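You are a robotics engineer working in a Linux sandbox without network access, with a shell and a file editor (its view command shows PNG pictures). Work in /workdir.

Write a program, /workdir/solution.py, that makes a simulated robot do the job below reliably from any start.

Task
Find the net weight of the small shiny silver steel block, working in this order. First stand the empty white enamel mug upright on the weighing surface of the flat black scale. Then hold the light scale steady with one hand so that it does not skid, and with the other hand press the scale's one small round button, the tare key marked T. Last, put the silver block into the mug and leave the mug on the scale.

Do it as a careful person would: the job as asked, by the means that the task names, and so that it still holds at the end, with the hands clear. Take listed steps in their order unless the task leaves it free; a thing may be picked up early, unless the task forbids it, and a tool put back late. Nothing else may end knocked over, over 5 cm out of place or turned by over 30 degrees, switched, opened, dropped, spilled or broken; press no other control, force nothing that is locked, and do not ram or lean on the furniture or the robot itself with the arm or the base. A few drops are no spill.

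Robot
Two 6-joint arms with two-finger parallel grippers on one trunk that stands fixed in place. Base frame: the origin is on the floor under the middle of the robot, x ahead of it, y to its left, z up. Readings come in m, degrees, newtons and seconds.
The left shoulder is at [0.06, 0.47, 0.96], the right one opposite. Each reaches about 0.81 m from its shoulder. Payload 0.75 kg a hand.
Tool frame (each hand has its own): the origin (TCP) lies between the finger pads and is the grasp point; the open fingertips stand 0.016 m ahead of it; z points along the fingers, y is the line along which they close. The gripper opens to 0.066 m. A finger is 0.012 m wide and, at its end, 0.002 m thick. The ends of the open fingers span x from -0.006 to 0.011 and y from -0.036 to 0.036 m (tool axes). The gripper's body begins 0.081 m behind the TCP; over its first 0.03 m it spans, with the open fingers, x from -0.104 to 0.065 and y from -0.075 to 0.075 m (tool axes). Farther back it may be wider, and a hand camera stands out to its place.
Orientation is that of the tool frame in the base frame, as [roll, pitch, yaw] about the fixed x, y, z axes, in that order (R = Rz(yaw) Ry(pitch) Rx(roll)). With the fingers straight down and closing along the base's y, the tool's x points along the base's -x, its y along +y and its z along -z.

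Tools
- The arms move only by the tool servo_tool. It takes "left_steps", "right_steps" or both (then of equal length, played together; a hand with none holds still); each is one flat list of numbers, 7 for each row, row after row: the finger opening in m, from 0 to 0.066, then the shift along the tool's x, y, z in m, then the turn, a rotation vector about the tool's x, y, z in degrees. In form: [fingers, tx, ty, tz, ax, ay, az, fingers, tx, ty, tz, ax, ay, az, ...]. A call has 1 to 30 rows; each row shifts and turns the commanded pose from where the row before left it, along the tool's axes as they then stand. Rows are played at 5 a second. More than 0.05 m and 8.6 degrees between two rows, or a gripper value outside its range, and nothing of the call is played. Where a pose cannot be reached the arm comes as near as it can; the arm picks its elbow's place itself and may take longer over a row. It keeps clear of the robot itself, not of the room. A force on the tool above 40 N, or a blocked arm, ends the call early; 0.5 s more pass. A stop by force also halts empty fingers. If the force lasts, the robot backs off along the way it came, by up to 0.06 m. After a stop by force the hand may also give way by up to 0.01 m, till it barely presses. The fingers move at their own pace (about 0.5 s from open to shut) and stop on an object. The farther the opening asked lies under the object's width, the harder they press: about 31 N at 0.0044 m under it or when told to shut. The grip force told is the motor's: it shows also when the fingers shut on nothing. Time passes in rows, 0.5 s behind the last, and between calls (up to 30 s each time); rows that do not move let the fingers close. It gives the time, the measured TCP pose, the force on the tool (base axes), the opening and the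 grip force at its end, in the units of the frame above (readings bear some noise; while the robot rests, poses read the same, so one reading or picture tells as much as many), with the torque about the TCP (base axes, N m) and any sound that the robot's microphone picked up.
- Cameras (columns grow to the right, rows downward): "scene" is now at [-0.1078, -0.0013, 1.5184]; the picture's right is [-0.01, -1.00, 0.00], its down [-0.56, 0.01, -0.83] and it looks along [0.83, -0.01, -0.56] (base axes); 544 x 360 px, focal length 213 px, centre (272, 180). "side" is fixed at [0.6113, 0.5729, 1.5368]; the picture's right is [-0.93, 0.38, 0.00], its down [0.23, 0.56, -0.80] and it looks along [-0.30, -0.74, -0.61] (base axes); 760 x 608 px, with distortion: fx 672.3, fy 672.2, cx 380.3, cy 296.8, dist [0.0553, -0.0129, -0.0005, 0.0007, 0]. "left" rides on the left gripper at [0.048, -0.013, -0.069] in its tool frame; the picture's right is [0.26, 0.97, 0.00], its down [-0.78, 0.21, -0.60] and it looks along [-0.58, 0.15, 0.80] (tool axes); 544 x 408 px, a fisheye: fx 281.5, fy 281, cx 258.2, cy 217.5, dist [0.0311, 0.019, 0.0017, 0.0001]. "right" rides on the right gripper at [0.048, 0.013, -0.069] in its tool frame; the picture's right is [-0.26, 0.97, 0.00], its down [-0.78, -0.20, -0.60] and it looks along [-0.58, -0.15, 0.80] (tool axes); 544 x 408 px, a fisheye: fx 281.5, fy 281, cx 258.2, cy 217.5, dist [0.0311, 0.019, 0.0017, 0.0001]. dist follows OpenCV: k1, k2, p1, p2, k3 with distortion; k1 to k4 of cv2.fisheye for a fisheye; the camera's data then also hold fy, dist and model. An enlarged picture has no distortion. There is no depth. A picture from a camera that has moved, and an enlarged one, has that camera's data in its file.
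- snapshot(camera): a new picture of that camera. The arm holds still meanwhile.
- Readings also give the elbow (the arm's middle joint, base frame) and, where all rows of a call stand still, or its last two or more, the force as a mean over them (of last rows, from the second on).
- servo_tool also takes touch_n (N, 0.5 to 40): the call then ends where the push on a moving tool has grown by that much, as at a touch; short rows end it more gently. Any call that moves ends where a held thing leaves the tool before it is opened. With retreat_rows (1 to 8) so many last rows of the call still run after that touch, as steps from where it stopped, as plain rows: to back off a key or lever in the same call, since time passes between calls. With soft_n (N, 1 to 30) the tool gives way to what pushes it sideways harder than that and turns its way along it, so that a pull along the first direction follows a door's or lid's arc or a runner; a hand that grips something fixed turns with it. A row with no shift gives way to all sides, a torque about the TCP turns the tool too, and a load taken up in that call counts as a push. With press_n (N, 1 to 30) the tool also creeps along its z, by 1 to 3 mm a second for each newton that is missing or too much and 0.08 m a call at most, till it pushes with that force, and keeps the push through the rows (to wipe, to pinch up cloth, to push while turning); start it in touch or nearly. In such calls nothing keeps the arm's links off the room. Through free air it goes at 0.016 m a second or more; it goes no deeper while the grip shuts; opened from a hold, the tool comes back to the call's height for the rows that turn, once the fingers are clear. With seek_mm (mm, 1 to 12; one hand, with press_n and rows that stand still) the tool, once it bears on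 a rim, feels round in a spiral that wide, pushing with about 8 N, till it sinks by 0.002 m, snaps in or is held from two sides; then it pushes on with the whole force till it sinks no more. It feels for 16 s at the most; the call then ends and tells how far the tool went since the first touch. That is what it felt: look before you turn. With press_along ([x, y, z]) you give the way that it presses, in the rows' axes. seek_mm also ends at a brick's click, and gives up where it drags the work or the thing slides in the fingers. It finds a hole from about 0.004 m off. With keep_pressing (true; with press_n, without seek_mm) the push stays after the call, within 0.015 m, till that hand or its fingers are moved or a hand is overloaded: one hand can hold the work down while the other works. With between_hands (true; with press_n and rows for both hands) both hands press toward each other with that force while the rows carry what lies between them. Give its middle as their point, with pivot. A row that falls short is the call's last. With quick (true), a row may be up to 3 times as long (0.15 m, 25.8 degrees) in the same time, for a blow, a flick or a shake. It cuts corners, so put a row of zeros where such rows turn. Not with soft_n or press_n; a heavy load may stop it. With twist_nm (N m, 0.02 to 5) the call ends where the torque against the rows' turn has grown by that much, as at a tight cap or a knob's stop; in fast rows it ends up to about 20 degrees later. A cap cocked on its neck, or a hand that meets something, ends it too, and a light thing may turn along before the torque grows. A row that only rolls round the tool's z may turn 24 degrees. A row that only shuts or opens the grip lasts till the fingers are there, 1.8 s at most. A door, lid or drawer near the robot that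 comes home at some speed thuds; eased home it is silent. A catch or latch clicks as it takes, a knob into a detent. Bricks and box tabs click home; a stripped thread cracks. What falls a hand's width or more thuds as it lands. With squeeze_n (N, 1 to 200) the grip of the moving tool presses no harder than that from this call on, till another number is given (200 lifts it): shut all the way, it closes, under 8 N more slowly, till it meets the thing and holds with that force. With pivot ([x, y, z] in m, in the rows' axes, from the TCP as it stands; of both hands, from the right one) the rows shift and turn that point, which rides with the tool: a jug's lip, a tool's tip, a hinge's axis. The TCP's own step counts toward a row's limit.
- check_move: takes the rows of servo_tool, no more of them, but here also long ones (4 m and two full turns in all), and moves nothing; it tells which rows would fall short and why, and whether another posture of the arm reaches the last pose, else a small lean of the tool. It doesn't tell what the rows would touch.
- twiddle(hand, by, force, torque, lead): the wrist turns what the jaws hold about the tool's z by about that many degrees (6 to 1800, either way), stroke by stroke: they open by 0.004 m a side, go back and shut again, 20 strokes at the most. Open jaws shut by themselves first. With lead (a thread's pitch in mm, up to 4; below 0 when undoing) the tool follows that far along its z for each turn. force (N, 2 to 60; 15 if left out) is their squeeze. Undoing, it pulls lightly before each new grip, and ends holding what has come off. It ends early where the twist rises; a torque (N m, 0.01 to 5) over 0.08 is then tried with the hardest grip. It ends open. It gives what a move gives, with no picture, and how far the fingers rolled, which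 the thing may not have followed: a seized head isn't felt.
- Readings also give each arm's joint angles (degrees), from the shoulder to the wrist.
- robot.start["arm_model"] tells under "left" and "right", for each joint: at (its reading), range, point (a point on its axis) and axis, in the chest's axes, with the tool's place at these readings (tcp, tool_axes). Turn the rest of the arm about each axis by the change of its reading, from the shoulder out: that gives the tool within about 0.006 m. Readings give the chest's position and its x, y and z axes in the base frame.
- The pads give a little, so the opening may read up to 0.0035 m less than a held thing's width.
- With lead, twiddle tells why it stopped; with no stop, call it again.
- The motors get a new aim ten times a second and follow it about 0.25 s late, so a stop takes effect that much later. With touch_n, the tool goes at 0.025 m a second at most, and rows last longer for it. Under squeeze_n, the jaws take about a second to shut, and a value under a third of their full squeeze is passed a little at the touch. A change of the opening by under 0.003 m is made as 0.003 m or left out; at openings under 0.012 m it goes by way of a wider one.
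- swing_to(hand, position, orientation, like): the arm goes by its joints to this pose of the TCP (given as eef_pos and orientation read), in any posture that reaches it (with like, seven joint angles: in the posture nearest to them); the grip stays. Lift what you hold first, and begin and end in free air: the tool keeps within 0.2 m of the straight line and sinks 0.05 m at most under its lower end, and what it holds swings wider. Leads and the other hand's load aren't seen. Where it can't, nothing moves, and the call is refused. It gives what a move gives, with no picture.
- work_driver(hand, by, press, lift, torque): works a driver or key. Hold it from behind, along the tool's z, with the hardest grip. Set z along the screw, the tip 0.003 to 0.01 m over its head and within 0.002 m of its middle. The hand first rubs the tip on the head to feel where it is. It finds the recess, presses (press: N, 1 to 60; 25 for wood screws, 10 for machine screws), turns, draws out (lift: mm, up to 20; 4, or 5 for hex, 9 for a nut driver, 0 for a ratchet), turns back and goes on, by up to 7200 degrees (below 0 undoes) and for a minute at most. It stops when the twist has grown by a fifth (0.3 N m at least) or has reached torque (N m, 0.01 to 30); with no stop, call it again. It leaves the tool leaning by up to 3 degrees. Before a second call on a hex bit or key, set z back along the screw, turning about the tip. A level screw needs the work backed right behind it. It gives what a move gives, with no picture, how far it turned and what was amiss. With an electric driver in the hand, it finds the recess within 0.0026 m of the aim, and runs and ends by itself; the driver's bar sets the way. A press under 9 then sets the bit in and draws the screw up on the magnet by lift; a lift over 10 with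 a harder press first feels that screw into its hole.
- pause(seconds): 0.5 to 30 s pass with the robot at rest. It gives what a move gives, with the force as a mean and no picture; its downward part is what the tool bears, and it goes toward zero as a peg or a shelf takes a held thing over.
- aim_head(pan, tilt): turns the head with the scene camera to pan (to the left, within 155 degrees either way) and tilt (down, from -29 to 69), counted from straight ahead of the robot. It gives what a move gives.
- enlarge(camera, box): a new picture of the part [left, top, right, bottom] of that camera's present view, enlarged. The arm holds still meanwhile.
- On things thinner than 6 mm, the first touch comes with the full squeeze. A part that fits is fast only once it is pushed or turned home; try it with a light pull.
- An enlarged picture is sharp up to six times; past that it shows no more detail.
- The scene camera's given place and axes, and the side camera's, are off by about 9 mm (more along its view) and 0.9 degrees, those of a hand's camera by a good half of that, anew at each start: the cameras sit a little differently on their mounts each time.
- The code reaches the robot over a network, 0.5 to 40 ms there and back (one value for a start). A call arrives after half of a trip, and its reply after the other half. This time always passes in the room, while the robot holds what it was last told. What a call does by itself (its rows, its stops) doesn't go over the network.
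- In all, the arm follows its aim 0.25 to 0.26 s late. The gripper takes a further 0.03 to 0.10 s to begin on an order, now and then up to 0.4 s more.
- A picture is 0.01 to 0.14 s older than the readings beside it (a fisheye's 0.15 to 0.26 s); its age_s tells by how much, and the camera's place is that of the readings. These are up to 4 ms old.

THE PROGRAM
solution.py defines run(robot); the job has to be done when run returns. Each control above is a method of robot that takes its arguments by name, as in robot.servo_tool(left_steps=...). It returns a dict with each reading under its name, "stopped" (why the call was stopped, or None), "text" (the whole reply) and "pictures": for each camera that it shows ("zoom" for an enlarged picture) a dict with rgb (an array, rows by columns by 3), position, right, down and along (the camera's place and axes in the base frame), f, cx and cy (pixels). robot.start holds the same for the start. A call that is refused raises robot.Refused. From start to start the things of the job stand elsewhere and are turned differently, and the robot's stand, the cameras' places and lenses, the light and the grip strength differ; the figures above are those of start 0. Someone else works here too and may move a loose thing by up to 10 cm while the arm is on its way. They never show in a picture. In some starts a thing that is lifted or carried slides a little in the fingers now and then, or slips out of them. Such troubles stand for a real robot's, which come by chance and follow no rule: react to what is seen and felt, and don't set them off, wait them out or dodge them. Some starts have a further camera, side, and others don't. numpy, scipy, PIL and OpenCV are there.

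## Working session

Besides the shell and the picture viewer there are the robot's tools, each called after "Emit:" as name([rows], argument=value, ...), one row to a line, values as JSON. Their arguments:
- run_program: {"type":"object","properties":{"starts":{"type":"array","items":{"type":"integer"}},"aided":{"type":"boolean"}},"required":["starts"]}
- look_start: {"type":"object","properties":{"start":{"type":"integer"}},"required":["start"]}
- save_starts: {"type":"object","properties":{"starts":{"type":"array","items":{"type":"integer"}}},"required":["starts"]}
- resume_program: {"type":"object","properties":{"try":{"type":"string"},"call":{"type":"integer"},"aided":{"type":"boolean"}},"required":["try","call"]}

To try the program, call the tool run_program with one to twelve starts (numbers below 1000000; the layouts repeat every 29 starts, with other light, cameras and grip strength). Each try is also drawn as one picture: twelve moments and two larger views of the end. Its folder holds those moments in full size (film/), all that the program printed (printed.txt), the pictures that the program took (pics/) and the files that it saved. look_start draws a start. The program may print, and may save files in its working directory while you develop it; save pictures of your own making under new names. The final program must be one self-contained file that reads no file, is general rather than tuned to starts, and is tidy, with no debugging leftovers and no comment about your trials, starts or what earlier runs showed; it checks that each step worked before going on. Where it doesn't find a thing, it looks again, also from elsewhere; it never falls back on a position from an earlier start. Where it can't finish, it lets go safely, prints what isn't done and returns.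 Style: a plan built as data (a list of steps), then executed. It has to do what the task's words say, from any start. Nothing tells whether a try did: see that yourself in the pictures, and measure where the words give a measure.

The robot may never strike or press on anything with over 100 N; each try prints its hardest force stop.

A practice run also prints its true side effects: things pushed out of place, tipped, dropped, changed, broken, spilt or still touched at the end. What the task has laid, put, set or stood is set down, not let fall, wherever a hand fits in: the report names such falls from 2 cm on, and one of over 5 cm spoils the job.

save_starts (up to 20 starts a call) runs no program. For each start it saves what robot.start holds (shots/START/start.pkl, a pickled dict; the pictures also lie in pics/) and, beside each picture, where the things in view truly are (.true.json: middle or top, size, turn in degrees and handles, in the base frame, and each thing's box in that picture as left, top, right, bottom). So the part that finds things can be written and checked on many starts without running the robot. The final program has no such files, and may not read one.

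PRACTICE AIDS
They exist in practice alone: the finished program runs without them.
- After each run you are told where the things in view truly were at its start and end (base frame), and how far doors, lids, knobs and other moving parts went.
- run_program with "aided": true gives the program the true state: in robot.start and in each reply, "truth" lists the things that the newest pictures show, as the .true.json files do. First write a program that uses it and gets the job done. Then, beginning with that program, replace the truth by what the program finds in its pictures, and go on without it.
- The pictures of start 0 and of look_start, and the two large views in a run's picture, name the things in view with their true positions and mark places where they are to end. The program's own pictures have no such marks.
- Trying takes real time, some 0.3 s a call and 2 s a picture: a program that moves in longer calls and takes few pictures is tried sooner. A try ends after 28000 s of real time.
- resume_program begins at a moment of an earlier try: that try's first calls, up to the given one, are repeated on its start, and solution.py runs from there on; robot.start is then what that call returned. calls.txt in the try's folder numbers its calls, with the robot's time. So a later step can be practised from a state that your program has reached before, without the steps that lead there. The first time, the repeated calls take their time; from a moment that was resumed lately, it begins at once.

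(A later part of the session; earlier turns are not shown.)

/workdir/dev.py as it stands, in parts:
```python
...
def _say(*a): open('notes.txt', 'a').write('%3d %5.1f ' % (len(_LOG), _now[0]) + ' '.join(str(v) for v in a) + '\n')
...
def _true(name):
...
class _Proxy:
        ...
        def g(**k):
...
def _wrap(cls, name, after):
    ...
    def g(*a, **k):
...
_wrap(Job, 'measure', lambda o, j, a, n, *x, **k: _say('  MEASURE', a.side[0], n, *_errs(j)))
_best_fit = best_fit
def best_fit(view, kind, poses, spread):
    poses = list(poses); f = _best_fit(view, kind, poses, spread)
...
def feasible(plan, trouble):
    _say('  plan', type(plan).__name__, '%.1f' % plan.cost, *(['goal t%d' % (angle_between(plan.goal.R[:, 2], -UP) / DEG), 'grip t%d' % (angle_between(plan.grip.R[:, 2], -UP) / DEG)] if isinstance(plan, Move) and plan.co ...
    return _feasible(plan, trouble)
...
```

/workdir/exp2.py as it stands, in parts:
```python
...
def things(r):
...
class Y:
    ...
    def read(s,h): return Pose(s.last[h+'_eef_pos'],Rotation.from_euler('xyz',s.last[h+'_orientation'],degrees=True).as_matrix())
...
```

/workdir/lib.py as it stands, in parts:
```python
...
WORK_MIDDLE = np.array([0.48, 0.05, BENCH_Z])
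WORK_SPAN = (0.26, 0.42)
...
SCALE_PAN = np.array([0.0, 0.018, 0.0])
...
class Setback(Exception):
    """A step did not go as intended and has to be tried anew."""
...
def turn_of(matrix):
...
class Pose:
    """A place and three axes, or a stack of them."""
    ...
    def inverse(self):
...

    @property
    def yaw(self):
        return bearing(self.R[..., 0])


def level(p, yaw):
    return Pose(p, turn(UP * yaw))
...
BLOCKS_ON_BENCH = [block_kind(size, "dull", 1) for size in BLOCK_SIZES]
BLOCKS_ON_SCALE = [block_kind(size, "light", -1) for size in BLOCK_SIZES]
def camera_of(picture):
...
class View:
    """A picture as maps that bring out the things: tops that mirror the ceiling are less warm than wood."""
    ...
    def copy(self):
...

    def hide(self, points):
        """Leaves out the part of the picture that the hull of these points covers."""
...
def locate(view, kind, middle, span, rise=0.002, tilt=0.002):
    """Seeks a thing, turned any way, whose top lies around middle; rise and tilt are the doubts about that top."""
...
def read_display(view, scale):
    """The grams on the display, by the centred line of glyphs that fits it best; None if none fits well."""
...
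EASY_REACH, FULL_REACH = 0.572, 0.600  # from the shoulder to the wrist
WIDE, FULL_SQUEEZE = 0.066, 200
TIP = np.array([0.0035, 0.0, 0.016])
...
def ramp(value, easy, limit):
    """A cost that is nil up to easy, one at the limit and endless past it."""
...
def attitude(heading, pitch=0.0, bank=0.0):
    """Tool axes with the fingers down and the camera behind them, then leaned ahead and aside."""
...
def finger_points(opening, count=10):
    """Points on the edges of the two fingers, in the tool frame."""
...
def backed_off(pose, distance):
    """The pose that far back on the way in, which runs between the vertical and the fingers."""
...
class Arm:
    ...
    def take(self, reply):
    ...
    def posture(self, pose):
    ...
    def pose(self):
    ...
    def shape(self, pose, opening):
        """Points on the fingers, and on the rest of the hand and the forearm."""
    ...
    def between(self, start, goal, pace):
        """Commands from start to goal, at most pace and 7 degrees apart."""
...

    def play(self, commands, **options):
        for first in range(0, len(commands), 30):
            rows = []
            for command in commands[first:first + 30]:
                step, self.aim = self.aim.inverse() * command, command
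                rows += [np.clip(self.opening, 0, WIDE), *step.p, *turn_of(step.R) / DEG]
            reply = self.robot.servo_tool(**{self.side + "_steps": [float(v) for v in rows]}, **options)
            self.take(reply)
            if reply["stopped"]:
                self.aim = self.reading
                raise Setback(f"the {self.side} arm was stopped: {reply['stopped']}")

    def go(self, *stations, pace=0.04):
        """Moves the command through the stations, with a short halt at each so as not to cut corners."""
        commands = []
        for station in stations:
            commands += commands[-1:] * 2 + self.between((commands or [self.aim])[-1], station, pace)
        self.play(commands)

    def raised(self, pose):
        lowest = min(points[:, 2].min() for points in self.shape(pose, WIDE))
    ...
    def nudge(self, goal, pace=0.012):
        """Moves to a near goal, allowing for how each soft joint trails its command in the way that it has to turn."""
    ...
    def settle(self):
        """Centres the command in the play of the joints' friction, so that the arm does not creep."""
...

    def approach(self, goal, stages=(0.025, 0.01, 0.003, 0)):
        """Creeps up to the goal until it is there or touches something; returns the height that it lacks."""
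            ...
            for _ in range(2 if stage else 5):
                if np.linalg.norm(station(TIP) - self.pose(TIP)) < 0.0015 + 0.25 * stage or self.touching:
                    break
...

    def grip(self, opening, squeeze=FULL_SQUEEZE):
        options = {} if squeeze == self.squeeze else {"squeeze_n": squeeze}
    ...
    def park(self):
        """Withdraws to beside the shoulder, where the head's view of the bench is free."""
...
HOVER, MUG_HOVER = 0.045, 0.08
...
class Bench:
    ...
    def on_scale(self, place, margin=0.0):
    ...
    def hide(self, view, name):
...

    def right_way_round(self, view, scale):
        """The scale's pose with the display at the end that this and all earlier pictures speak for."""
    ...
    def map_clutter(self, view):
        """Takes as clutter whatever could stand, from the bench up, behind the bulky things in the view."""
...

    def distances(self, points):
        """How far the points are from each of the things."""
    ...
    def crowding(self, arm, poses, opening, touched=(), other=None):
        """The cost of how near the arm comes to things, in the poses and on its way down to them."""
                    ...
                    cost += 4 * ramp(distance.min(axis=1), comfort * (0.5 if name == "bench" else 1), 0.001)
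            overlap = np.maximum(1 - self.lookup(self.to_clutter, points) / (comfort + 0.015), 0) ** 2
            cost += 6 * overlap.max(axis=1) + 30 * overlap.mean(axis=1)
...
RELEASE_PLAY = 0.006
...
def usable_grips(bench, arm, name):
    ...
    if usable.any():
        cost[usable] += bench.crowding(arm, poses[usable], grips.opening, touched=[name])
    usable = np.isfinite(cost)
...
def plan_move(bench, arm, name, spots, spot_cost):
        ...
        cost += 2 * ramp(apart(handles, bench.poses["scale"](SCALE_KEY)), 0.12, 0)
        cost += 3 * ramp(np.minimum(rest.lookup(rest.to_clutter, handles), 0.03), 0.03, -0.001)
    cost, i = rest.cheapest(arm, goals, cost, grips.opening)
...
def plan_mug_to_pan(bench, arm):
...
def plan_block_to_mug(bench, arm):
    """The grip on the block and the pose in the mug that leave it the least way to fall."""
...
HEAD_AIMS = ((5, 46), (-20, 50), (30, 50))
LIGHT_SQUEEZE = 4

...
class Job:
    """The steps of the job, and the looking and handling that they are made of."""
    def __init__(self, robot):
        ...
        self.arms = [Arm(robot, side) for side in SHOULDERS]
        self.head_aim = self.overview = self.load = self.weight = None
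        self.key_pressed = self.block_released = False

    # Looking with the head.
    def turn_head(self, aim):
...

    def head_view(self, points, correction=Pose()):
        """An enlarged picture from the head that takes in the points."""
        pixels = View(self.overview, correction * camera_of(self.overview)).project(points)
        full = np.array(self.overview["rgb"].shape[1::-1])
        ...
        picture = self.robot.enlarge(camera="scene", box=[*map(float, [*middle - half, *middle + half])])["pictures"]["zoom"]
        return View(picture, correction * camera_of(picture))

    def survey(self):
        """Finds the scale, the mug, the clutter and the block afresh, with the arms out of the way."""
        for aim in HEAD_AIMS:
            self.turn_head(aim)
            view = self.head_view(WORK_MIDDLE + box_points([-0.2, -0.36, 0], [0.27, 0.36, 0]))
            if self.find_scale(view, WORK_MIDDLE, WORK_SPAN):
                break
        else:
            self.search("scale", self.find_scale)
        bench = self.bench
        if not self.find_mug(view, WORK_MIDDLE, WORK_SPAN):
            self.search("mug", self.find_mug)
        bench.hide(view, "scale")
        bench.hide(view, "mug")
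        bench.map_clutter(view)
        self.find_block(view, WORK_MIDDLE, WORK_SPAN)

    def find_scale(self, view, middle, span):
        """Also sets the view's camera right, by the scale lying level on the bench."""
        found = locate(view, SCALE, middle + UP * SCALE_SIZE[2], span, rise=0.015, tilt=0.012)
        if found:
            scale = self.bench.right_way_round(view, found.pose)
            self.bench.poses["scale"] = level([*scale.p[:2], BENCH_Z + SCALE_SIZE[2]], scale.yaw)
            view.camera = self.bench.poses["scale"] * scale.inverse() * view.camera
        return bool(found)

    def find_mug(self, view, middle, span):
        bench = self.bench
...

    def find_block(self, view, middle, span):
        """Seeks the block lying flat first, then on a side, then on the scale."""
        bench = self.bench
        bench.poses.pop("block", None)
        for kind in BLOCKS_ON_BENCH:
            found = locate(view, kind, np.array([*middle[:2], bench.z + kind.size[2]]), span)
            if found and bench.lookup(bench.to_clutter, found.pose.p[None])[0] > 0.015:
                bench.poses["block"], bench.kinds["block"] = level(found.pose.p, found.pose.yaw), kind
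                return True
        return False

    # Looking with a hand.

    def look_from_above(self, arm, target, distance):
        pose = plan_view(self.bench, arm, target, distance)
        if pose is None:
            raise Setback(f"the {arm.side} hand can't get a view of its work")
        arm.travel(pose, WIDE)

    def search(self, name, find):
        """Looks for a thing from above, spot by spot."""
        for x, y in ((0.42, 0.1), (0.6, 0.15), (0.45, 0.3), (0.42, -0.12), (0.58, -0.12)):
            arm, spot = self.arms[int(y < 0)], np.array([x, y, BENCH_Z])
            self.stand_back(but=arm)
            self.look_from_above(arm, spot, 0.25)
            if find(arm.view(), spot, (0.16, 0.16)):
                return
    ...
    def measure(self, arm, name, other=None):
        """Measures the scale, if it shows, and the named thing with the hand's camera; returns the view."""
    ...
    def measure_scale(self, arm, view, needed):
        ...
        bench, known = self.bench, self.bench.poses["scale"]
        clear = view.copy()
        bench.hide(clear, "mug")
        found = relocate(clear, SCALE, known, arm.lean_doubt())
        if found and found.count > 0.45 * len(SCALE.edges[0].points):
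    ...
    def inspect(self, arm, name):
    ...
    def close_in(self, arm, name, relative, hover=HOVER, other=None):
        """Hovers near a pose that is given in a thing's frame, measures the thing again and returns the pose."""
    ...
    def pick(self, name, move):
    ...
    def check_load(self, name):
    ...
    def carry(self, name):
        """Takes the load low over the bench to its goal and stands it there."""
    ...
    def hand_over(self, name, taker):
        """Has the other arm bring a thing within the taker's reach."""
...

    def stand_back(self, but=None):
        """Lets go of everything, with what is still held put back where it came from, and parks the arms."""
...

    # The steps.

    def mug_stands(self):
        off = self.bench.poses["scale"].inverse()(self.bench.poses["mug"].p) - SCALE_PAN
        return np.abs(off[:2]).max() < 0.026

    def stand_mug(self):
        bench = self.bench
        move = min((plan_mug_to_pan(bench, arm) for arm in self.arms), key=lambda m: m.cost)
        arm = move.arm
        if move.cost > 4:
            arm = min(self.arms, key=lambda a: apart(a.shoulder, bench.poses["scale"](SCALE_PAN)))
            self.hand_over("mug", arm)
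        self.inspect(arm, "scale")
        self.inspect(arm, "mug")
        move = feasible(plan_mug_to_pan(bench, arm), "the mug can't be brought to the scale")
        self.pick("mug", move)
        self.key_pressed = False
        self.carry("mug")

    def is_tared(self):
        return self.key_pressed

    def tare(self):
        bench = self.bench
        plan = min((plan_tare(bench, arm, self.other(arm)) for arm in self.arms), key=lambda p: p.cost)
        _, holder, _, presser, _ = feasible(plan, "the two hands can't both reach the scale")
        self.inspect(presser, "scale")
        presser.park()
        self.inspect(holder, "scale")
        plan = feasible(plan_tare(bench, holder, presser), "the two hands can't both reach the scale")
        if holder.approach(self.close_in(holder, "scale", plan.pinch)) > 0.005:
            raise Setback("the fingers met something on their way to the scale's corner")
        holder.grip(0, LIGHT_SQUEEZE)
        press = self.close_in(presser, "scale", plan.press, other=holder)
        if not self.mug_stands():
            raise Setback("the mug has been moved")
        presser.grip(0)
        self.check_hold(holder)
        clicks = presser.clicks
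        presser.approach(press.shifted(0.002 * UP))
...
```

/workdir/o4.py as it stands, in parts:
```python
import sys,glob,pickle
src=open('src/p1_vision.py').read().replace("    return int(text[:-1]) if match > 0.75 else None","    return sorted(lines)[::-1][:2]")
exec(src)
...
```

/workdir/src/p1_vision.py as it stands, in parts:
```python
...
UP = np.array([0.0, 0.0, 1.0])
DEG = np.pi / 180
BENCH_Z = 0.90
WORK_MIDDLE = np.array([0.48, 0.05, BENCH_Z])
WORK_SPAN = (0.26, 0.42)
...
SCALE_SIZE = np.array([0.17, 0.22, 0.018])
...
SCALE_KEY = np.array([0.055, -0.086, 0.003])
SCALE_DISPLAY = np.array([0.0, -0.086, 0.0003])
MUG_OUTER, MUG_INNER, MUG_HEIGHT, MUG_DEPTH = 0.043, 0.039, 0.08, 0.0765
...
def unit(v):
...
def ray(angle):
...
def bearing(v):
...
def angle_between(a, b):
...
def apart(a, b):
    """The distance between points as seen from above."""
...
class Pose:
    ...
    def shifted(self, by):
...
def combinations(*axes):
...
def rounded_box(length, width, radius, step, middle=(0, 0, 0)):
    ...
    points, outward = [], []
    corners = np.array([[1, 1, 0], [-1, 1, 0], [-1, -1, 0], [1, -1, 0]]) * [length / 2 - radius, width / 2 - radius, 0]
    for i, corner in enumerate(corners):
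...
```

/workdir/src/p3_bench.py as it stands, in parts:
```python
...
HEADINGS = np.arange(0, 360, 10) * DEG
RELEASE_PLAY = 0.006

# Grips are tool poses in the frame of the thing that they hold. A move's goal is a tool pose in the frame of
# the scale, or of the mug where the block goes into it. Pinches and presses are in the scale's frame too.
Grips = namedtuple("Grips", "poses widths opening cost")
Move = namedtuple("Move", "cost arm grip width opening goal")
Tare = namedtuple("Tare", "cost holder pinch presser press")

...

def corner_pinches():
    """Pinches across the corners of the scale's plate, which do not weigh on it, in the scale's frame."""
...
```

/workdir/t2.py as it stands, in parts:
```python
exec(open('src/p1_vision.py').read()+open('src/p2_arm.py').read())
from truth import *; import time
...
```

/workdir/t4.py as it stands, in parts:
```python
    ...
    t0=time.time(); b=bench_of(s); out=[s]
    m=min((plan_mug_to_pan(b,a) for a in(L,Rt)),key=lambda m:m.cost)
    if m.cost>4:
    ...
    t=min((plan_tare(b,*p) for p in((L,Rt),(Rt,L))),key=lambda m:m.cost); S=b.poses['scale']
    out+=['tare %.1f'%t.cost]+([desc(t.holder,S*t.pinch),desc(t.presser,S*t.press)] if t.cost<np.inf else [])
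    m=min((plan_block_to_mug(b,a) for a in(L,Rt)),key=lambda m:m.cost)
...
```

View /workdir/start0/pics/000_side.png

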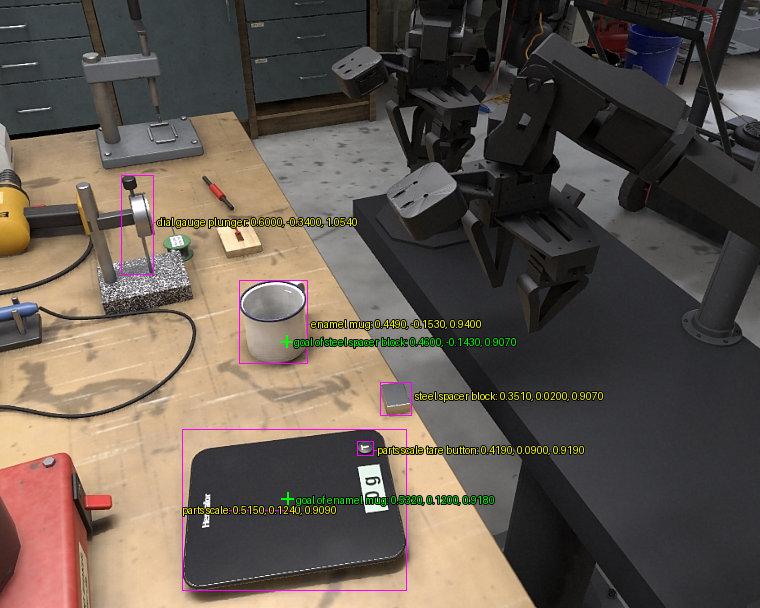

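```bash
cd /workdir && cat fstat.py && python3 fstat.py 2>&1 | tail -30; grep -h '!!' runs/01[2-8]*/notes.txt | grep -v click | head -20; cat nv; cat tr.py
```

```text
import pickle,glob,numpy as np,sys
bins=np.array([.3,.45,.5,.53,.55,.56,.57,.58,.59,.595,.61])
print('run',bins[1:])
for f in sorted(glob.glob('runs/0*/log.pkl')):
    if int(f[5:8])<int(sys.argv[1]): continue
    mx=np.zeros(len(bins))
    for n,t,k,r in pickle.load(open(f,'rb')):
        for s in('left','right'):
            if n=='servo_tool' and s+'_steps' in k and s+'_joint angles' in r:
                fold=np.radians(r[s+'_joint angles'][3]); st=np.sqrt(.3059**2+.09+2*.3059*.3*np.cos(fold+.1974)) 
                from scipy.spatial.transform import Rotation as Ro
                R=Ro.from_euler('xyz',r[s+'_orientation'],degrees=True).as_matrix()
                st=np.linalg.norm(np.array(r[s+'_eef_pos'])-.2*R[:,2]-[.06,.47 if s=='left' else -.47,.96])
                b=np.searchsorted(bins,st); mx[b]=max(mx[b],np.linalg.norm(r[s+'_wrist_force']))
    print(f[5:-8].ljust(14),mx[1:].round().astype(int))
run [0.45  0.5   0.53  0.55  0.56  0.57  0.58  0.59  0.595 0.61 ]
Traceback (most recent call last):
  File "/workdir/fstat.py", line 5, in <module>
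    if int(f[5:8])<int(sys.argv[1]): continue
                       ~~~~~~~~^^^
IndexError: list index out of range
139 151.2    !! servo_tool stopped in row 3 (right hand): the held thing left the tool; the commanded pose is now the measured one 
178 202.1    !! servo_tool stopped in row 5 (left hand): the held thing left the tool; the commanded pose is now the measured one 
 28  23.4    !! servo_tool stopped in row 2 (right hand): the force on the tool passed its limit at 40 N (the readings are from after the stop); the commanded pose is now the measured one 
104 174.4    !! servo_tool stopped in row 8 (right hand): the held thing left the tool; the commanded pose is now the measured one 
192 229.7    !! servo_tool stopped in row 7 (left hand): the held thing left the tool; the commanded pose is now the measured one 
#!/bin/bash
# brief notes: nv RUN [from to] (with a range: everything)
if [ -z "$2" ]; then grep -E 'SURVEY|SETBACK|plan|grip|!!|MEASURE|REFUSED|Error|READ' $1/notes.txt | sed -E 's/ +/ /g; s/np.float64//; s/sag \[[^]]*\]//' | cut -c1-140
else awk -v a=$2 -v b=$3 '$1>=a && $1<=b' $1/notes.txt | sed -E 's/ +/ /g' | cut -c1-150; fi
# true motion of the three things in an aided run: tr.py RUN [threshold mm]
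import pickle,sys,numpy as np
from data import *
last={}; th=float(sys.argv[2]) if len(sys.argv)>2 else 2
for i,(n,t,k,r) in enumerate(pickle.load(open(sys.argv[1]+'/log.pkl','rb'))):
    T=things(r)
    for name in('enamel mug','parts scale','steel spacer block'):
        if name in T:
            o=T[name]; p=np.array([*(mug_xy(T) if 'mug' in name else o['centre'][:2]),o['centre'][2]])*1e3
            if name not in last or np.linalg.norm(p-last[name])>th:
                if len(sys.argv)<4 or int(sys.argv[3])<=i+1<=int(sys.argv[4]): print(i+1,n[:5],name.split()[-1],p.round().astype(int),o['yaw'],o['tilt'])
                last[name]=p
```

```bash
cd /workdir && python3 fstat.py 9 2>&1 | tail -30; ./nv runs/014_start0 | head -70
```

```text
run [0.45  0.5   0.53  0.55  0.56  0.57  0.58  0.59  0.595 0.61 ]
009_start22    [33 30 20  0 27  7 27 29  0  0]
010_start14    [14  0 23  8 24  0  0  0  0  0]
011_start22    [17  0 25  0 23  0 28 32  0  0]
011_start51    [ 0 30 22 25 22 30  0  0  0 16]
011_start80    [15 16 23  0 24  0 30  0 32  0]
012_start1     [16 14 25 31 29 29 29  0  0  0]
013_start0     [ 0  0  0 26 23  0  0  0  0  0]
013_start4     [ 0  0  0  0 26 23  0  0  0  0]
014_start0     [12 20 25 28 31 34 30 32 38 29]
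014_start4     [20 20 26 29 28 31 29 15 10 35]
015_start19    [ 0  0  0  0  0 24  0  0 37 37]
015_start4     [14  0  0  0 31  0 28  0 19 37]
016_start19    [ 0  0  0  0 10 28  0  0  0  0]
017_start19    [13 10 25 25 22 34 27  0  0  0]
018_start14    [10 20 24 27 28 30 29  0  0  0]
 9 5.0 SURVEY scale [-6.2 14.5 0. ] 0.1 mug [-6.7 10.7 -0.2] 4.0 block [-6.9 13.5 1.2] -2.9 end 0.8
 15 12.1 MEASURE r scale scale [ 6.8 -8.2 -5.2] -1.3 mug [ 6.3 -12. -5.3] 4.0 block [ 6. -9.2 -3.9] -2.9
 21 19.3 MEASURE r mug scale [ 6.8 -8.2 -5.2] -1.3 mug [-0.2 -3.1 1.9] 4.0 block [ 6. -9.2 -3.9] -2.9
 21 19.3 plan Move 4.1 goal t22 grip t22
 27 26.0 MEASURE r mug scale [ 5. -6.4 -1.8] -1.3 mug [ 0.6 -7.3 -3.6] 4.0 block [ 4.3 -7.4 -0.6] -2.9
 28 27.5 grip r (0.044,) w 0.044 0.1 
 36 35.7 grip r (0,) w 0.004 31.1 
 47 48.1 grip r ((0.03),) w 0.03 0.1 
 56 60.8 MEASURE l scale scale [-0.8 -0.5 -3.6] -0.6 mug [-2.3 -1.9 -4.7] 1.0 block [-1.5 -1.4 -2.4] -2.9
 63 74.5 MEASURE l mug scale [-0.8 -0.5 -3.6] -0.6 mug [ 0.2 -2.1 -1.7] 1.0 block [-1.5 -1.4 -2.4] -2.9
 63 74.5 plan Move 1.5 goal t30 grip t30
 69 83.5 MEASURE l mug scale [ 0.3 -1.8 0.8] 0.1 mug [-0.3 -2.8 -1.6] 1.0 block [-0.4 -2.7 2. ] -2.9
 70 85.0 grip l (0.044,) w 0.044 0.2 
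 77 92.1 grip l (0,) w 0.0052 31.2 
 87 103.8 grip l ((0.03),) w 0.03 0.1 
 94 108.9 SURVEY scale [-5.5 14.6 0. ] 0.1 mug [-1.1 13.4 -0.3] -7.3 block [-6. 13.6 1.2] -3.3 end 4.7
 94 108.9 plan Tare 2.7
100 116.2 MEASURE r scale scale [ 4.2 -5.7 -1.4] -0.6 mug [ 6.6 -6.2 -2.3] -7.3 block [ 3.7 -6.7 -0.2] -3.3
109 128.7 MEASURE l scale scale [-0.8 -1. -3.2] -0.6 mug [ 0.3 -1.5 -2.7] -7.3 block [-1.3 -2. -2. ] -3.3
109 128.7 plan Tare 2.6
115 137.8 MEASURE l scale scale [ 1. 0.2 -2.4] 0.2 mug [ 2.6 -3.7 -2.1] -7.3 block [ 0.5 -0.8 -1.2] -3.3
120 145.3 grip l (0, 4) w 0.046 2.2 
126 151.8 MEASURE r scale scale [ 4.6 -7.1 -0.2] -0.7 mug [ 8.2 -8.6 -1.8] -7.3 block [ 5.1 -9.1 1. ] -3.3
127 153.4 grip r (0,) w 0.0 22.8 
143 168.6 !! servo_tool None : click
148 177.6 grip l (0.066,) w 0.066 0.0 
155 182.9 SURVEY scale [-5.8 14.1 0. ] -0.1 mug [-1.4 13.4 -0.3] -7.3 block [-6. 13.6 1.2] -3.3 end 7.6
161 193.5 MEASURE l scale scale [-1.7 -0.8 -4.1] -0.5 mug [-0.9 -1. -4.2] -7.3 block [-1.9 -1.3 -2.9] -3.3
168 198.1 MEASURE l block scale [-1.7 -0.8 -4.1] -0.5 mug [-0.9 -1. -4.2] -7.3 block [-1. 0.4 -3. ] -1.0
168 198.1 plan Move 4.3 goal t31 grip t24
175 205.1 MEASURE l block scale [-1.7 -0.8 -4.1] -0.5 mug [-0.9 -1. -4.2] -7.3 block [-1.5 -0.5 -3.6] -0.7
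176 206.5 grip l ((0.057999999999999996),) w 0.058 0.0 
183 213.8 grip l (0,) w 0.0294 31.4 
189 221.5 MEASURE l mug scale [-1.7 -0.8 -4.1] -0.5 mug [-0.5 -2.2 -3.1] -7.3 block [-181.5 -107.5 -144.6] -60.7
198 231.3 grip l (0.0354,) w 0.0354 0.1 
207 238.1 SURVEY scale [-5.9 14. 0. ] -0.1 mug [-1.7 12.8 -0.3] -6.3 block [169.2 -49.7 -6.4] 40.1 end 9.8
```

```bash
cd /workdir && mkdir -p old && cp -r src old/src_ctx4 && python3 - <<'E'
p='src/p3_bench.py'; s=open(p).read()
i=s.index('def corner_pinches():')
s=s[:i]+'''def fingertip_poses(points, banks):
    """Poses with the lowest edge of the shut fingers at each of the points, and the cost of their lean."""
    pitches = np.array([-30, -20, -10, 0, 10, 20, 30, 38, 45, 51, 56, 60]) * DEG
    point, heading, pitch, bank = combinations(np.arange(len(points)), HEADINGS, pitches, banks)
    R = attitude(heading, pitch, bank)
    edges = TIP + np.clip(pitch / (10 * DEG), -1, 1)[:, None] * [0.005, 0, 0]
    return anchored(R, edges, points[point]), 3 * ramp(angle_between(R[..., 2], -UP), 0, 62 * DEG), points[point]


def margin_holds():
    """Fingertips pressed on the margin beside the display, where nothing is weighed, grouped by their lean."""
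    poses, cost, points = fingertip_poses(MARGIN_SPOTS, [0])
    sector = np.round(bearing(poses.R[..., 2]) / (45 * DEG)) % 8
    return [(poses[sector == k], (cost + ramp(apart(points, SCALE_MARGIN), 0, 0.017))[sector == k], False) for k in range(8)]


def corner_holds():
    """Pinches across each corner of the scale's plate; they are less firm, but do not weigh on it either."""
    skew, pitch = combinations(np.arange(-20, 21, 5) * DEG, np.arange(0, 57, 8) * DEG)
    cut = ray(45 * DEG - skew)
    d = (0.011 - 0.01 * np.sin(pitch)) / (np.cos(pitch) + 0.379 * np.sin(pitch))
    touch = np.column_stack([-0.0014 - 0.379 * d, 0 * d, TIP[2] - d])
    cost = 4 + 2 * (skew / (20 * DEG)) ** 2 + (pitch / (50 * DEG)) ** 2
    return [(anchored(attitude(bearing(-signs * cut[:, [1, 0, 2]]), pitch), touch,
                      signs * (SCALE_SIZE / 2 - 0.001 - 0.021 * cut) - 0.002 * UP), cost, True) for signs in CORNERS]


def plan_tare(bench, holder, presser):
    """The best way for one hand to hold the scale and for the other to get at the key."""
    scale = bench.poses["scale"]
    presses, press_cost, _ = fingertip_poses(SCALE_KEY[None], np.arange(-30, 31, 15) * DEG)
    alone = bench.cheapest(presser, scale * presses, press_cost, SLIM, touched=["scale"]).cost
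    best = Tare(np.inf, holder, None, False, presser, None)
    for holds, cost, pinched in margin_holds() + corner_holds():
        opening = WIDE if pinched else SLIM
        if cost.min() + alone < best.cost:
            hold = bench.cheapest(holder, scale * holds, cost, opening, touched=["scale"])
            if hold.cost + alone < best.cost:
                other = np.vstack(holder.shape(scale * holds[hold.index], opening))
                press = bench.cheapest(presser, scale * presses, press_cost, SLIM, touched=["scale"], other=other)
                if hold.cost + press.cost < best.cost:
                    best = Tare(hold.cost + press.cost, holder, holds[hold.index], pinched, presser, presses[press.index])
    return best


def way_into_reach(bench, arm):
    """The way from the nearest place where the arm could hold or press the scale to the end of its reach."""
    places = bench.poses["scale"](np.vstack([SCALE_KEY, MARGIN_SPOTS, CORNERS * (SCALE_SIZE / 2 - 0.015)]))
    nearest = places[apart(places, arm.shoulder).argmin()]
    return apart(nearest, arm.shoulder) - LEANING_REACH, ray(bearing(arm.shoulder - nearest))


def plan_push(bench, arm, taker):
    """A short push on the middle of one of the scale's sides that brings it within the taker's reach."""
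    scale, (lack, direction) = bench.poses["scale"], way_into_reach(bench, taker)
    rest, best = bench.without("scale"), Push(np.inf, None, None)
    for inward in ray(np.arange(4) * 90 * DEG):
        gain = direction @ scale.R @ inward
        if gain > 0.5:
            way = inward * np.clip(lack / gain, 0.01, 0.04)
            outline = scale(SCALE.edges[0].points + way - 0.005 * UP)
            room = min(distance.min() for name, distance in rest.distances(outline).items())
            poses, cost, _ = fingertip_poses((-inward * (SCALE_SIZE / 2 + 0.022) - 0.012 * UP)[None], [0])
            cost += 10 * (1 - gain) + 5 * ramp(room, 0.008, 0) + 5 * ramp(rest.lookup(rest.to_clutter, outline).min(), 0.01, -0.005)
            choice = bench.cheapest(arm, scale * poses, cost, 0.0)
            if choice.cost < best.cost:
                gap = bench.distances((scale * poses[choice.index])(finger_points(0.0, 40).reshape(-1, 3)))["scale"].min()
                best = Push(choice.cost, poses[choice.index], way + gap * inward)
    return best
'''
s=s.replace('''Tare = namedtuple("Tare", "cost holder pinch presser press")''','''Tare = namedtuple("Tare", "cost holder hold pinched presser press")
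Push = namedtuple("Push", "cost start way")''')
s=s.replace("Pinches and presses are in the scale's frame too.","Holds, presses and pushes are in the scale's frame too.")
s=s.replace('''RELEASE_PLAY = 0.006
''','''RELEASE_PLAY = 0.006
SLIM = 0.03  # stands for the opening of fingers that come down shut
LEANING_REACH = 0.75  # from the shoulder to the fingertips, as seen from above
MARGIN_SPOTS = box_points(SCALE_MARGIN - [0.012, 0.011, 0], SCALE_MARGIN + [0.012, 0.011, 0], (3, 3, 1))
''')
open(p,'w').write(s)
p='src/p1_vision.py'; s=open(p).read()
s=s.replace('''SCALE_DISPLAY =''','''SCALE_MARGIN = np.array([-0.056, -0.084, 0.0])
SCALE_DISPLAY =''',1)
s=s.replace('''BENCH_Z = 0.90
''','''CORNERS = np.array([[1, 1, 0], [-1, 1, 0], [-1, -1, 0], [1, -1, 0]])
BENCH_Z = 0.90
''',1)
s=s.replace('''corners = np.array([[1, 1, 0], [-1, 1, 0], [-1, -1, 0], [1, -1, 0]]) * [length''','''corners = CORNERS * [length''')
open(p,'w').write(s)
s=open('t4.py').read()
s=s.replace('''    m=min((plan_mug_to_pan''','''    lack,_=way_into_reach(b,Rt)
    if lack>0:
        p=plan_push(b,L,Rt); S=b.poses['scale']; out+=['lack %d push %.1f'%(lack*1e3,p.cost)]
        if p.cost<np.inf:
            out+=[desc(L,S*p.start),p.way*1e3]; b.poses['scale']=S.shifted(S.R@unit(p.way)*np.clip(np.linalg.norm(p.way)-.016,0,.04))
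    m=min((plan_mug_to_pan''',1)
s=s.replace("[desc(t.holder,S*t.pinch),","[('PINCH' if t.pinched else 'top'),desc(t.holder,S*t.hold),")
open('t4.py','w').write(s)
E
nproc; (for i in 0 1 2 3; do python3 t4.py $(seq $i 4 28) > /tmp/t4_$i.txt & done; wait); cat /tmp/t4_?.txt | sort -n
```

```text
2
0 direct inf relay 2.5 mug 1.7 l[t37 r-23 s0.546] tare 2.6 top l[t20 r-68 s0.511] r[t41 r-41 s0.542] block 4.0 l[t37 r78 s0.463] l[t24 r4 s0.555] fall 42 16.6s
1 mug 1.1 l[t30 r36 s0.534] tare 6.8 PINCH l[t15 r60 s0.459] r[t52 r39 s0.568] block 2.2 l[t39 r64 s0.388] l[t16 r0 s0.542] fall 35 12.6s
2 mug 2.4 l[t37 r-20 s0.571] tare 6.2 PINCH l[t16 r-2 s0.480] r[t46 r30 s0.562] block 4.8 l[t39 r-109 s0.466] l[t31 r0 s0.565] fall 41 12.7s
3 direct 6.9 relay 2.7 mug 2.1 l[t37 r-24 s0.562] tare 4.8 PINCH r[t31 r-56 s0.540] l[t14 r-84 s0.524] block 3.5 l[t39 r78 s0.541] l[t31 r-4 s0.538] fall 41 10.9s
4 mug 3.8 l[t37 r-18 s0.581] tare 4.4 PINCH r[t23 r3 s0.542] l[t9 r-4 s0.440] block 5.0 l[t40 r75 s0.373] l[t23 r-1 s0.522] fall 45 7.0s
5 lack 38 push 1.2 l[t0 r-91 s0.523] [ -0.  -54.3   0. ] mug 0.2 l[t12 r39 s0.530] tare 10.3 top r[t59 r0 s0.578] l[t38 r65 s0.549] block 1.9 l[t40 r28 s0.451] l[t16 r-2 s0.527] fall 35 11.6s
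6 mug 0.8 l[t21 r-31 s0.547] tare 9.3 top r[t59 r-43 s0.570] l[t37 r63 s0.542] block 1.9 l[t39 r45 s0.363] l[t15 r-4 s0.521] fall 35 9.0s
7 direct inf relay 2.5 mug 1.9 l[t37 r16 s0.557] tare 3.6 top r[t55 r-12 s0.570] l[t17 r7 s0.542] block 1.9 l[t37 r-13 s0.429] l[t7 r24 s0.493] fall 34 10.8s
8 direct inf relay 2.3 mug 1.7 l[t36 r-23 s0.546] tare 4.8 PINCH r[t31 r-31 s0.543] l[t17 r67 s0.530] block 2.9 l[t39 r-84 s0.358] l[t23 r1 s0.534] fall 37 10.7s
9 direct inf relay 2.2 mug 1.7 l[t37 r32 s0.524] tare 6.7 PINCH r[t40 r-8 s0.545] l[t46 r82 s0.553] block 5.6 l[t39 r100 s0.335] l[t40 r-24 s0.555] fall 45 11.3s
10 lack 24 push 0.2 l[t0 r-86 s0.511] [39.  0.  0.] mug 0.9 l[t21 r-31 s0.552] tare 7.6 top l[t9 r50 s0.419] r[t61 r-40 s0.589] block 2.2 l[t37 r98 s0.404] l[t8 r3 s0.536] fall 34 10.7s
11 direct inf relay 2.3 mug 1.8 l[t37 r-52 s0.537] tare 4.3 top l[t9 r39 s0.507] r[t52 r80 s0.493] block 4.5 l[t39 r101 s0.413] l[t31 r0 s0.561] fall 41 18.4s
12 mug 2.3 l[t37 r-30 s0.569] tare 4.8 top r[t59 r-52 s0.575] l[t35 r87 s0.536] block 2.8 l[t39 r61 s0.470] l[t23 r0 s0.554] fall 37 8.5s
13 mug 2.0 r[t37 r67 s0.493] tare 2.2 top r[t38 r-31 s0.552] l[t24 r-62 s0.502] block 5.5 r[t39 r-92 s0.404] r[t39 r3 s0.566] fall 45 9.4s
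14 direct inf relay 2.4 mug 1.7 l[t37 r-23 s0.546] tare 6.1 PINCH r[t31 r8 s0.529] l[t35 r84 s0.563] block 3.9 l[t39 r-79 s0.417] l[t31 r1 s0.555] fall 41 11.6s
15 direct inf relay 2.5 mug 1.3 l[t29 r27 s0.551] tare 5.6 top l[t9 r-26 s0.463] r[t59 r-78 s0.553] block 4.5 l[t24 r-11 s0.547] l[t15 r0 s0.544] fall 39 9.6s
16 direct 6.6 relay 2.1 mug 1.6 l[t37 r-38 s0.515] tare 4.7 PINCH r[t40 r-35 s0.529] l[t9 r-27 s0.513] block 4.5 l[t39 r80 s0.464] l[t40 r3 s0.545] fall 45 13.9s
17 direct inf relay 6.8 mug 1.2 l[t29 r28 s0.540] tare 5.4 PINCH r[t24 r-5 s0.542] l[t35 r89 s0.540] block 4.1 l[t39 r115 s0.529] l[t31 r0 s0.548] fall 41 11.3s
18 direct 6.8 relay 3.1 mug 2.8 l[t37 r27 s0.562] tare 4.7 PINCH r[t24 r40 s0.542] l[t17 r-70 s0.539] block 12.2 l[t50 r-100 s0.348] l[t32 r-3 s0.587] fall 47 10.4s
19 mug 0.9 l[t22 r33 s0.552] tare 5.0 PINCH r[t48 r37 s0.545] l[t0 r19 s0.495] block 2.4 l[t39 r66 s0.457] l[t24 r-3 s0.528] fall 37 6.7s
20 mug 0.6 l[t21 r-31 s0.531] tare 9.0 top r[t50 r-18 s0.553] l[t46 r50 s0.572] block 2.1 l[t37 r60 s0.366] l[t7 r-10 s0.535] fall 34 16.0s
21 direct 6.2 relay 2.1 mug 1.0 l[t30 r29 s0.536] tare 5.1 top r[t56 r-24 s0.571] l[t35 r0 s0.565] block 3.0 l[t24 r6 s0.537] l[t16 r3 s0.550] fall 37 11.3s
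22 direct 9.8 relay 2.5 mug 1.9 l[t37 r-20 s0.557] tare 4.7 top l[t9 r0 s0.408] r[t41 r18 s0.478] block 5.0 l[t24 r81 s0.546] l[t8 r-3 s0.533] fall 37 23.7s
23 direct inf relay 2.7 mug 2.3 l[t37 r-38 s0.564] tare 3.6 top l[t20 r96 s0.513] r[t41 r68 s0.527] block 5.3 l[t39 r111 s0.565] l[t32 r0 s0.566] fall 41 18.2s
24 direct inf relay 2.2 mug 2.9 l[t37 r53 s0.504] tare 3.1 top l[t19 r30 s0.527] r[t46 r3 s0.572] block 6.8 l[t39 r91 s0.424] l[t40 r-6 s0.579] fall 45 9.9s
25 mug 2.8 l[t36 r20 s0.571] tare 5.3 PINCH r[t48 r6 s0.556] l[t15 r-84 s0.520] block 5.9 l[t39 r115 s0.411] l[t40 r12 s0.566] fall 45 8.8s
26 mug 1.6 l[t37 r16 s0.542] tare 4.7 top r[t56 r-38 s0.568] l[t35 r94 s0.537] block 2.5 l[t39 r-53 s0.443] l[t24 r0 s0.543] fall 37 6.5s
27 direct 8.9 relay 2.3 mug 1.7 l[t37 r-23 s0.546] tare 3.8 top r[t45 r-29 s0.545] l[t46 r107 s0.556] block 4.4 l[t0 r37 s0.540] l[t24 r-3 s0.533] fall 45 8.6s
28 lack 15 push 1.8 l[t0 r-9 s0.509] [ -0.  -32.5   0. ] mug 0.4 l[t12 r-55 s0.538] tare 13.1 top r[t59 r17 s0.576] l[t24 r49 s0.555] block 2.2 l[t24 r-33 s0.403] l[t16 r9 s0.520] fall 37 6.6s
```

```bash
cd /workdir && python3 - <<'E'
p='src/p2_arm.py'; s=open(p).read()
i=s.index('    def play(self'); j=s.index('    def go(self')
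s=s[:i]+'''    def play(self, commands, **options):
        """Plays the commands. In an outstretched arm, friction alone can read as an overload: there it goes on twice."""
        resumed = 0
        while commands:
            rows = []
            for command in commands[:30]:
                step, self.aim = self.aim.inverse() * command, command
                rows += [np.clip(self.opening, 0, WIDE), *step.p, *turn_of(step.R) / DEG]
            reply = self.robot.servo_tool(**{self.side + "_steps": [float(v) for v in rows]}, **options)
            self.take(reply)
            if not reply["stopped"]:
                commands = commands[30:]
                continue
            self.aim, resumed = self.reading, resumed + 1
            if resumed > 2 or "force" not in reply["stopped"] or self.posture(self.reading).stretch < EASY_REACH:
                raise Setback(f"the {self.side} arm was stopped: {reply['stopped']}")
            nearest = np.argmin([np.linalg.norm(command.p - self.aim.p) for command in commands[:30]])
            commands = self.between(self.aim, commands[nearest], 0.006) + commands[nearest + 1:]

'''+s[j:]
i=s.index('    @property\n    def touching'); j=s.index('    def approach')
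s=s[:i]+'''    @property
    def bearing_on(self):
        """How far the hand is above its command; it hangs below it unless something bears it."""
        return self.reading.p[2] - self.aim.p[2]

'''+s[j:]
s=s.replace("or self.touching:","or self.bearing_on > 0.003:")
s=s.replace('''    def grip(self''','''    def press(self, goal, depth, until_click=False):
        """Lowers the command onto the goal until it lies that deep under the hand."""
        clicks = self.clicks
        while self.bearing_on < depth and not (until_click and self.clicks > clicks):
            if (self.pose(TIP) - goal(TIP))[2] < -0.011:
                raise Setback(f"the {self.side} hand found nothing to press on")
            self.go(self.aim.shifted(-0.003 * UP), pace=0.002)
        return self.clicks > clicks

    def grip(self''')
open(p,'w').write(s)

p='src/p4_job.py'; s=open(p).read()
s=s.replace("LIGHT_SQUEEZE = 4","LIGHT_SQUEEZE = 2")
s=s.replace('''        self.head_aim = self.overview = self.load = self.weight = None
        self.key_pressed = self.block_released = False
''','''        self.head_aim = self.overview = self.scale_for_head = self.load = self.net_weight = None
        self.scale_checked = self.tared = self.block_lifted = self.block_released = False
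''')
s=s.replace("def head_view(self, points, correction=Pose()):","def head_view(self, points):")
s=s.replace("View(self.overview, correction * camera_of(self.overview))","View(self.overview, camera_of(self.overview))")
s=s.replace("return View(picture, correction * camera_of(picture))","return View(picture, camera_of(picture))")
i=s.index('    def survey'); j=s.index('    def find_mug')
s=s[:i]+'''    def survey(self):
        """Finds the scale, the mug, the clutter and the block afresh, with the arms out of the way."""
        self.stand_back()
        for aim in HEAD_AIMS:
            self.turn_head(aim)
            view = self.head_view(WORK_MIDDLE + box_points([-0.2, -0.36, 0], [0.27, 0.36, 0]))
            self.scale_for_head = self.find_scale(view, WORK_MIDDLE, WORK_SPAN)
            if self.scale_for_head:
                break
        else:
            self.search("scale", self.find_scale)
        if not self.find_mug(view, WORK_MIDDLE, WORK_SPAN):
            self.search("mug", self.find_mug)
        self.bench.map_clutter(self.bench.masked(view, "scale", "mug"))
        self.find_block(view, WORK_MIDDLE, WORK_SPAN)

    def find_scale(self, view, middle, span):
        """Returns the scale's pose as the view had it, and sets the view's camera right by the scale lying level."""
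        found = locate(view, SCALE, middle + UP * SCALE_SIZE[2], span, rise=0.015, tilt=0.012)
        if found:
            seen = self.bench.right_way_round(view, found.pose)
            self.bench.poses["scale"] = level([*seen.p[:2], BENCH_Z + SCALE_SIZE[2]], seen.yaw)
            view.camera = self.bench.poses["scale"] * seen.inverse() * view.camera
            return seen

'''+s[j:]
i=s.index('    def find_block'); j=s.index('    # Looking with a hand')
s=s[:i]+'''    def find_block(self, view, middle, span):
        """Seeks the block on the bench, flat or on a side, and then on the scale."""
        bench, scale = self.bench, self.bench.poses["scale"]
        bench.poses.pop("block", None)
        places = ((BLOCKS_ON_BENCH, bench.masked(view, "mug", "scale"), np.array([*middle[:2], bench.z]), span),
                  (BLOCKS_ON_SCALE, bench.masked(view, "mug"), scale.p, (0.12, 0.12)))
        for kinds, rest, ground, around in places:
            for kind in kinds:
                found = locate(rest, kind, ground + UP * kind.size[2], around)
                if found and bench.on_scale(found.pose.p) == (kinds is BLOCKS_ON_SCALE) and bench.clutter_gap(found.pose.p[None])[0] > 0.015:
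                    bench.poses["block"], bench.kinds["block"] = level(found.pose.p, found.pose.yaw), kind
                    return True
        return False

    def weigh(self):
        """The grams that the display shows to the head or else to a hand; None if neither can read it."""
        bench, grams = self.bench, None
        if self.scale_for_head:
            grams = read_display(self.head_view(self.scale_for_head(SCALE_DISPLAY + box_points(-0.04, [0.04] * 3))), self.scale_for_head)
        if grams is None:
            arm = self.nearest_arm(bench.poses["scale"](SCALE_DISPLAY))
            self.look_from_above(arm, bench.poses["scale"](SCALE_DISPLAY), 0.17)
            grams = read_display(self.measure(arm, "scale"), bench.poses["scale"])
        return grams

'''+s[j:]
s=s.replace('''        clear = view.copy()
        bench.hide(clear, "mug")
''','''        clear = bench.masked(view, "mug")
''')
s=s.replace('''    def stand_back(self''','''    def nearest_arm(self, place):
        return min(self.arms, key=lambda arm: apart(arm.shoulder, place))

    def stand_back(self''')
i=s.index('    # The steps.')
s=s[:i]+'''    # The steps.

    def scale_in_reach(self):
        return self.scale_checked or max(way_into_reach(self.bench, arm)[0] for arm in self.arms) < -0.012

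    def bring_scale(self):
        """Pushes the scale a little way over if it is too far for one of the hands."""
        bench = self.bench
        arm = self.nearest_arm(bench.poses["scale"].p)
        self.inspect(arm, "scale")
        if way_into_reach(bench, self.other(arm))[0] > 0:
            push = plan_push(bench, arm, self.other(arm))
            if push.cost < np.inf:
                start = self.close_in(arm, "scale", push.start)
                arm.grip(0)
                arm.approach(start)
                self.scale_checked = True
                for part in (0.3, 0.55, 0.8, 1, 0.6):
                    arm.nudge(start.shifted(part * bench.poses["scale"].R @ push.way), pace=0.005)
        self.scale_checked = True

    def mug_stands(self):
        off = self.bench.poses["scale"].inverse()(self.bench.poses["mug"].p) - SCALE_PAN
        return np.abs(off[:2]).max() < 0.026

    def stand_mug(self):
        bench = self.bench
        move = min((plan_mug_to_pan(bench, arm) for arm in self.arms), key=lambda m: m.cost)
        arm = move.arm
        if move.cost > 4:
            arm = self.nearest_arm(bench.poses["scale"](SCALE_PAN))
            self.hand_over("mug", arm)
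        self.inspect(arm, "scale")
        self.inspect(arm, "mug")
        move = feasible(plan_mug_to_pan(bench, arm), "the mug can't be brought to the scale")
        self.pick("mug", move)
        self.tared = self.tared and self.block_released
        self.carry("mug")

    def is_tared(self):
        return self.tared

    def tare(self):
        bench, trouble = self.bench, "the two hands can't both reach the scale"
        plan = feasible(min((plan_tare(bench, arm, self.other(arm)) for arm in self.arms), key=lambda p: p.cost), trouble)
        holder, presser = plan.holder, plan.presser
        self.inspect(presser, "scale")
        presser.park()
        self.inspect(holder, "scale")
        plan = feasible(plan_tare(bench, holder, presser), trouble)
        self.begin_hold(plan)
        key = self.close_in(presser, "scale", plan.press, other=holder)
        if not self.mug_stands():
            raise Setback("the mug has been moved")
        presser.grip(0)
        presser.approach(key.shifted(0.006 * UP), stages=(0.02, 0.006, 0))
        if plan.pinched:
            holder.grip(0, LIGHT_SQUEEZE)
        self.check_hold(plan)
        clicked = presser.press(key, 0.02, until_click=True)
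        presser.nudge(key.shifted(0.015 * UP))
        self.check_hold(plan)
        if plan.pinched:
            holder.grip(WIDE)
        presser.park()
        self.survey()
        grams = self.weigh()
        self.tared = clicked if grams is None else abs(grams) <= 1
        if not self.tared:
            raise Setback(f"the display shows {grams} g" if clicked else "the key did not click")

    def begin_hold(self, plan):
        """Presses the fingertips on the scale's margin, or sets the open fingers astride its corner."""
        holder = plan.holder
        hold = self.close_in(holder, "scale", plan.hold)
        if plan.pinched:
            if holder.approach(hold) > 0.005:
                raise Setback("the fingers met something on their way to the scale's corner")
            holder.settle()
        else:
            holder.grip(0)
            if holder.approach(hold.shifted(0.005 * UP), stages=(0.02, 0.006, 0)) > 0.005:
                raise Setback("the fingers met something on their way to the scale")
            holder.press(hold, 0.009)

    def check_hold(self, plan):
        holder = plan.holder
        holder.take(self.robot.pause(seconds=0.5))
        if not (0.02 < holder.width < WIDE - 0.003 if plan.pinched else holder.bearing_on > 0.004):
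            raise Setback("the fingers don't hold the scale")

    def block_is_in(self):
        """The block is in the mug if it was let go there, or is seen nowhere on the scale, and weighs on it."""
        bench = self.bench
        if not self.block_lifted:
            return False
        self.net_weight = self.weigh()
        if self.net_weight is None:
            return self.block_released
        if self.net_weight > 50 and not self.block_released:
            self.find_block(self.inspect(self.nearest_arm(bench.poses["mug"].p), "mug"), bench.poses["scale"].p, (0.01, 0.01))
            return "block" not in bench.poses
        return self.net_weight > 50

    def put_block(self):
        bench, self.block_released = self.bench, False
        if "block" not in bench.poses:
            self.search("block", self.find_block)
        move = min((plan_block_to_mug(bench, arm) for arm in self.arms), key=lambda m: m.cost)
        arm = move.arm
        if move.cost > 12:
            arm = self.nearest_arm(bench.poses["mug"].p)
            self.hand_over("block", arm)
        self.stand_back(but=arm)
        self.inspect(arm, "scale")
        self.inspect(arm, "block")
        move = feasible(plan_block_to_mug(bench, arm), "the block can't be brought to the mug")
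        self.pick("block", move)
        self.block_lifted = True
        goal = self.close_in(arm, "mug", move.goal, hover=MUG_HOVER)
        self.check_load("block")
        if arm.approach(goal, stages=(0.055, 0.03, 0.01, 0)) > 0.015:
            raise Setback("the block did not go into the mug")
        self.check_load("block")
        self.load = None
        arm.grip(arm.width + RELEASE_PLAY)
        self.block_released = True
        arm.go(backed_off(arm.aim, 0.03), pace=0.01)


def feasible(plan, trouble):
    if plan.cost == np.inf:
        raise Setback(trouble)
    return plan


Step = namedtuple("Step", "words do done tries")

PLAN = [
    Step("have the scale within reach of both hands", Job.bring_scale, Job.scale_in_reach, 3),
    Step("stand the mug on the scale", Job.stand_mug, Job.mug_stands, 7),
    Step("hold the scale and press its tare key", Job.tare, Job.is_tared, 6),
    Step("put the block into the mug", Job.put_block, Job.block_is_in, 7),
]


def run(robot):
    """Looks at the bench, takes the first step of the plan that is not done, and looks again."""
    job, tried, left = Job(robot), Counter(), PLAN
    for _ in range(sum(step.tries for step in PLAN)):
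        try:
            job.survey()
            left = list(dropwhile(lambda step: step.done(job), PLAN))
            if not left or tried[left[0]] == left[0].tries:
                break
            tried[left[0]] += 1
            left[0].do(job)
        except (Setback, robot.Refused) as trouble:
            print(f"Trying to {left[0].words}: {trouble}")
    try:
        job.stand_back()
    except (Setback, robot.Refused) as trouble:
        print(f"Standing back: {trouble}")
    if left:
        print("Not done:", "; ".join(step.words for step in left))
    else:
        print("Done; the display", "could not be read." if job.net_weight is None else f"shows a net weight of {job.net_weight} g.")
'''
open(p,'w').write(s)

p='src/p3_bench.py'; s=open(p).read()
i=s.index('    def hide(self'); j=s.index('    def right_way_round')
s=s[:i]+'''    def masked(self, view, *names):
        """A copy of the view that leaves out these things."""
        view = view.copy()
        for name in self.poses.keys() & names:
            outline, height = self.kinds[name].edges[0], self.kinds[name].size[2]
            top = self.poses[name](outline.points + 0.004 * outline.outward)
            view.hide(np.vstack([top + 0.003 * UP, top - height * UP]))
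            if name == "mug":
                view.hide(self.poses[name](box_points((0.04, -0.013, -0.07), (0.08, 0.013, -0.005))))
        return view

'''+s[j:]
s=s.replace('''    def distances(self''','''    def clutter_gap(self, points):
        return self.lookup(self.to_clutter, points)

    def distances(self''')
s=s.replace("self.lookup(self.to_clutter, points) / (comfort","self.clutter_gap(points) / (comfort")
s=s.replace("rest.lookup(rest.to_clutter, handles)","rest.clutter_gap(handles)").replace("rest.lookup(rest.to_clutter, outline)","rest.clutter_gap(outline)")
s=s.replace('''        cost[usable] += bench.crowding(arm, poses[usable], grips.opening, touched=[name])''','''        touched = [name, "scale"] if bench.on_scale(bench.poses[name].p) else [name]
        cost[usable] += bench.crowding(arm, poses[usable], grips.opening, touched)''')
open(p,'w').write(s)
s=open('dev.py').read()
s=s.replace("_best_fit = best_fit\n","""_wrap(Arm, 'press', lambda o, a, goal, *x, **k: _say('   READ press', a.side[0], o, 'miss', (a.pose(TIP) - goal(TIP)) * 1e3, 'bear %.1f' % (a.bearing_on * 1e3), 'F', _LOG[-1][3][a.side + '_wrist_force'], 'scale', _T and _true('scale').p * 1e3))
_wrap(Job, 'weigh', lambda o, j: _say('READ weigh', o, 'scale', _T and _true('scale').p * 1e3))
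_wrap(Job, 'check_hold', lambda o, j, p: _say('   READ hold', p.pinched, 'w', p.holder.width, 'bear %.1f' % (p.holder.bearing_on * 1e3), 'scale', _T and _true('scale').p * 1e3))
_best_fit = best_fit
""")
s=s.replace("if isinstance(plan, Move) and plan.cost < np.inf else []))","if isinstance(plan, Move) and plan.cost < np.inf else [plan.holder.side, plan.pinched] if isinstance(plan, Tare) else []))")
open('dev.py','w').write(s)
E
./mk dev && python3 -m pyflakes lib.py 2>&1 | head
```

```text
1390 lib.py
python3.13: No module named pyflakes
```

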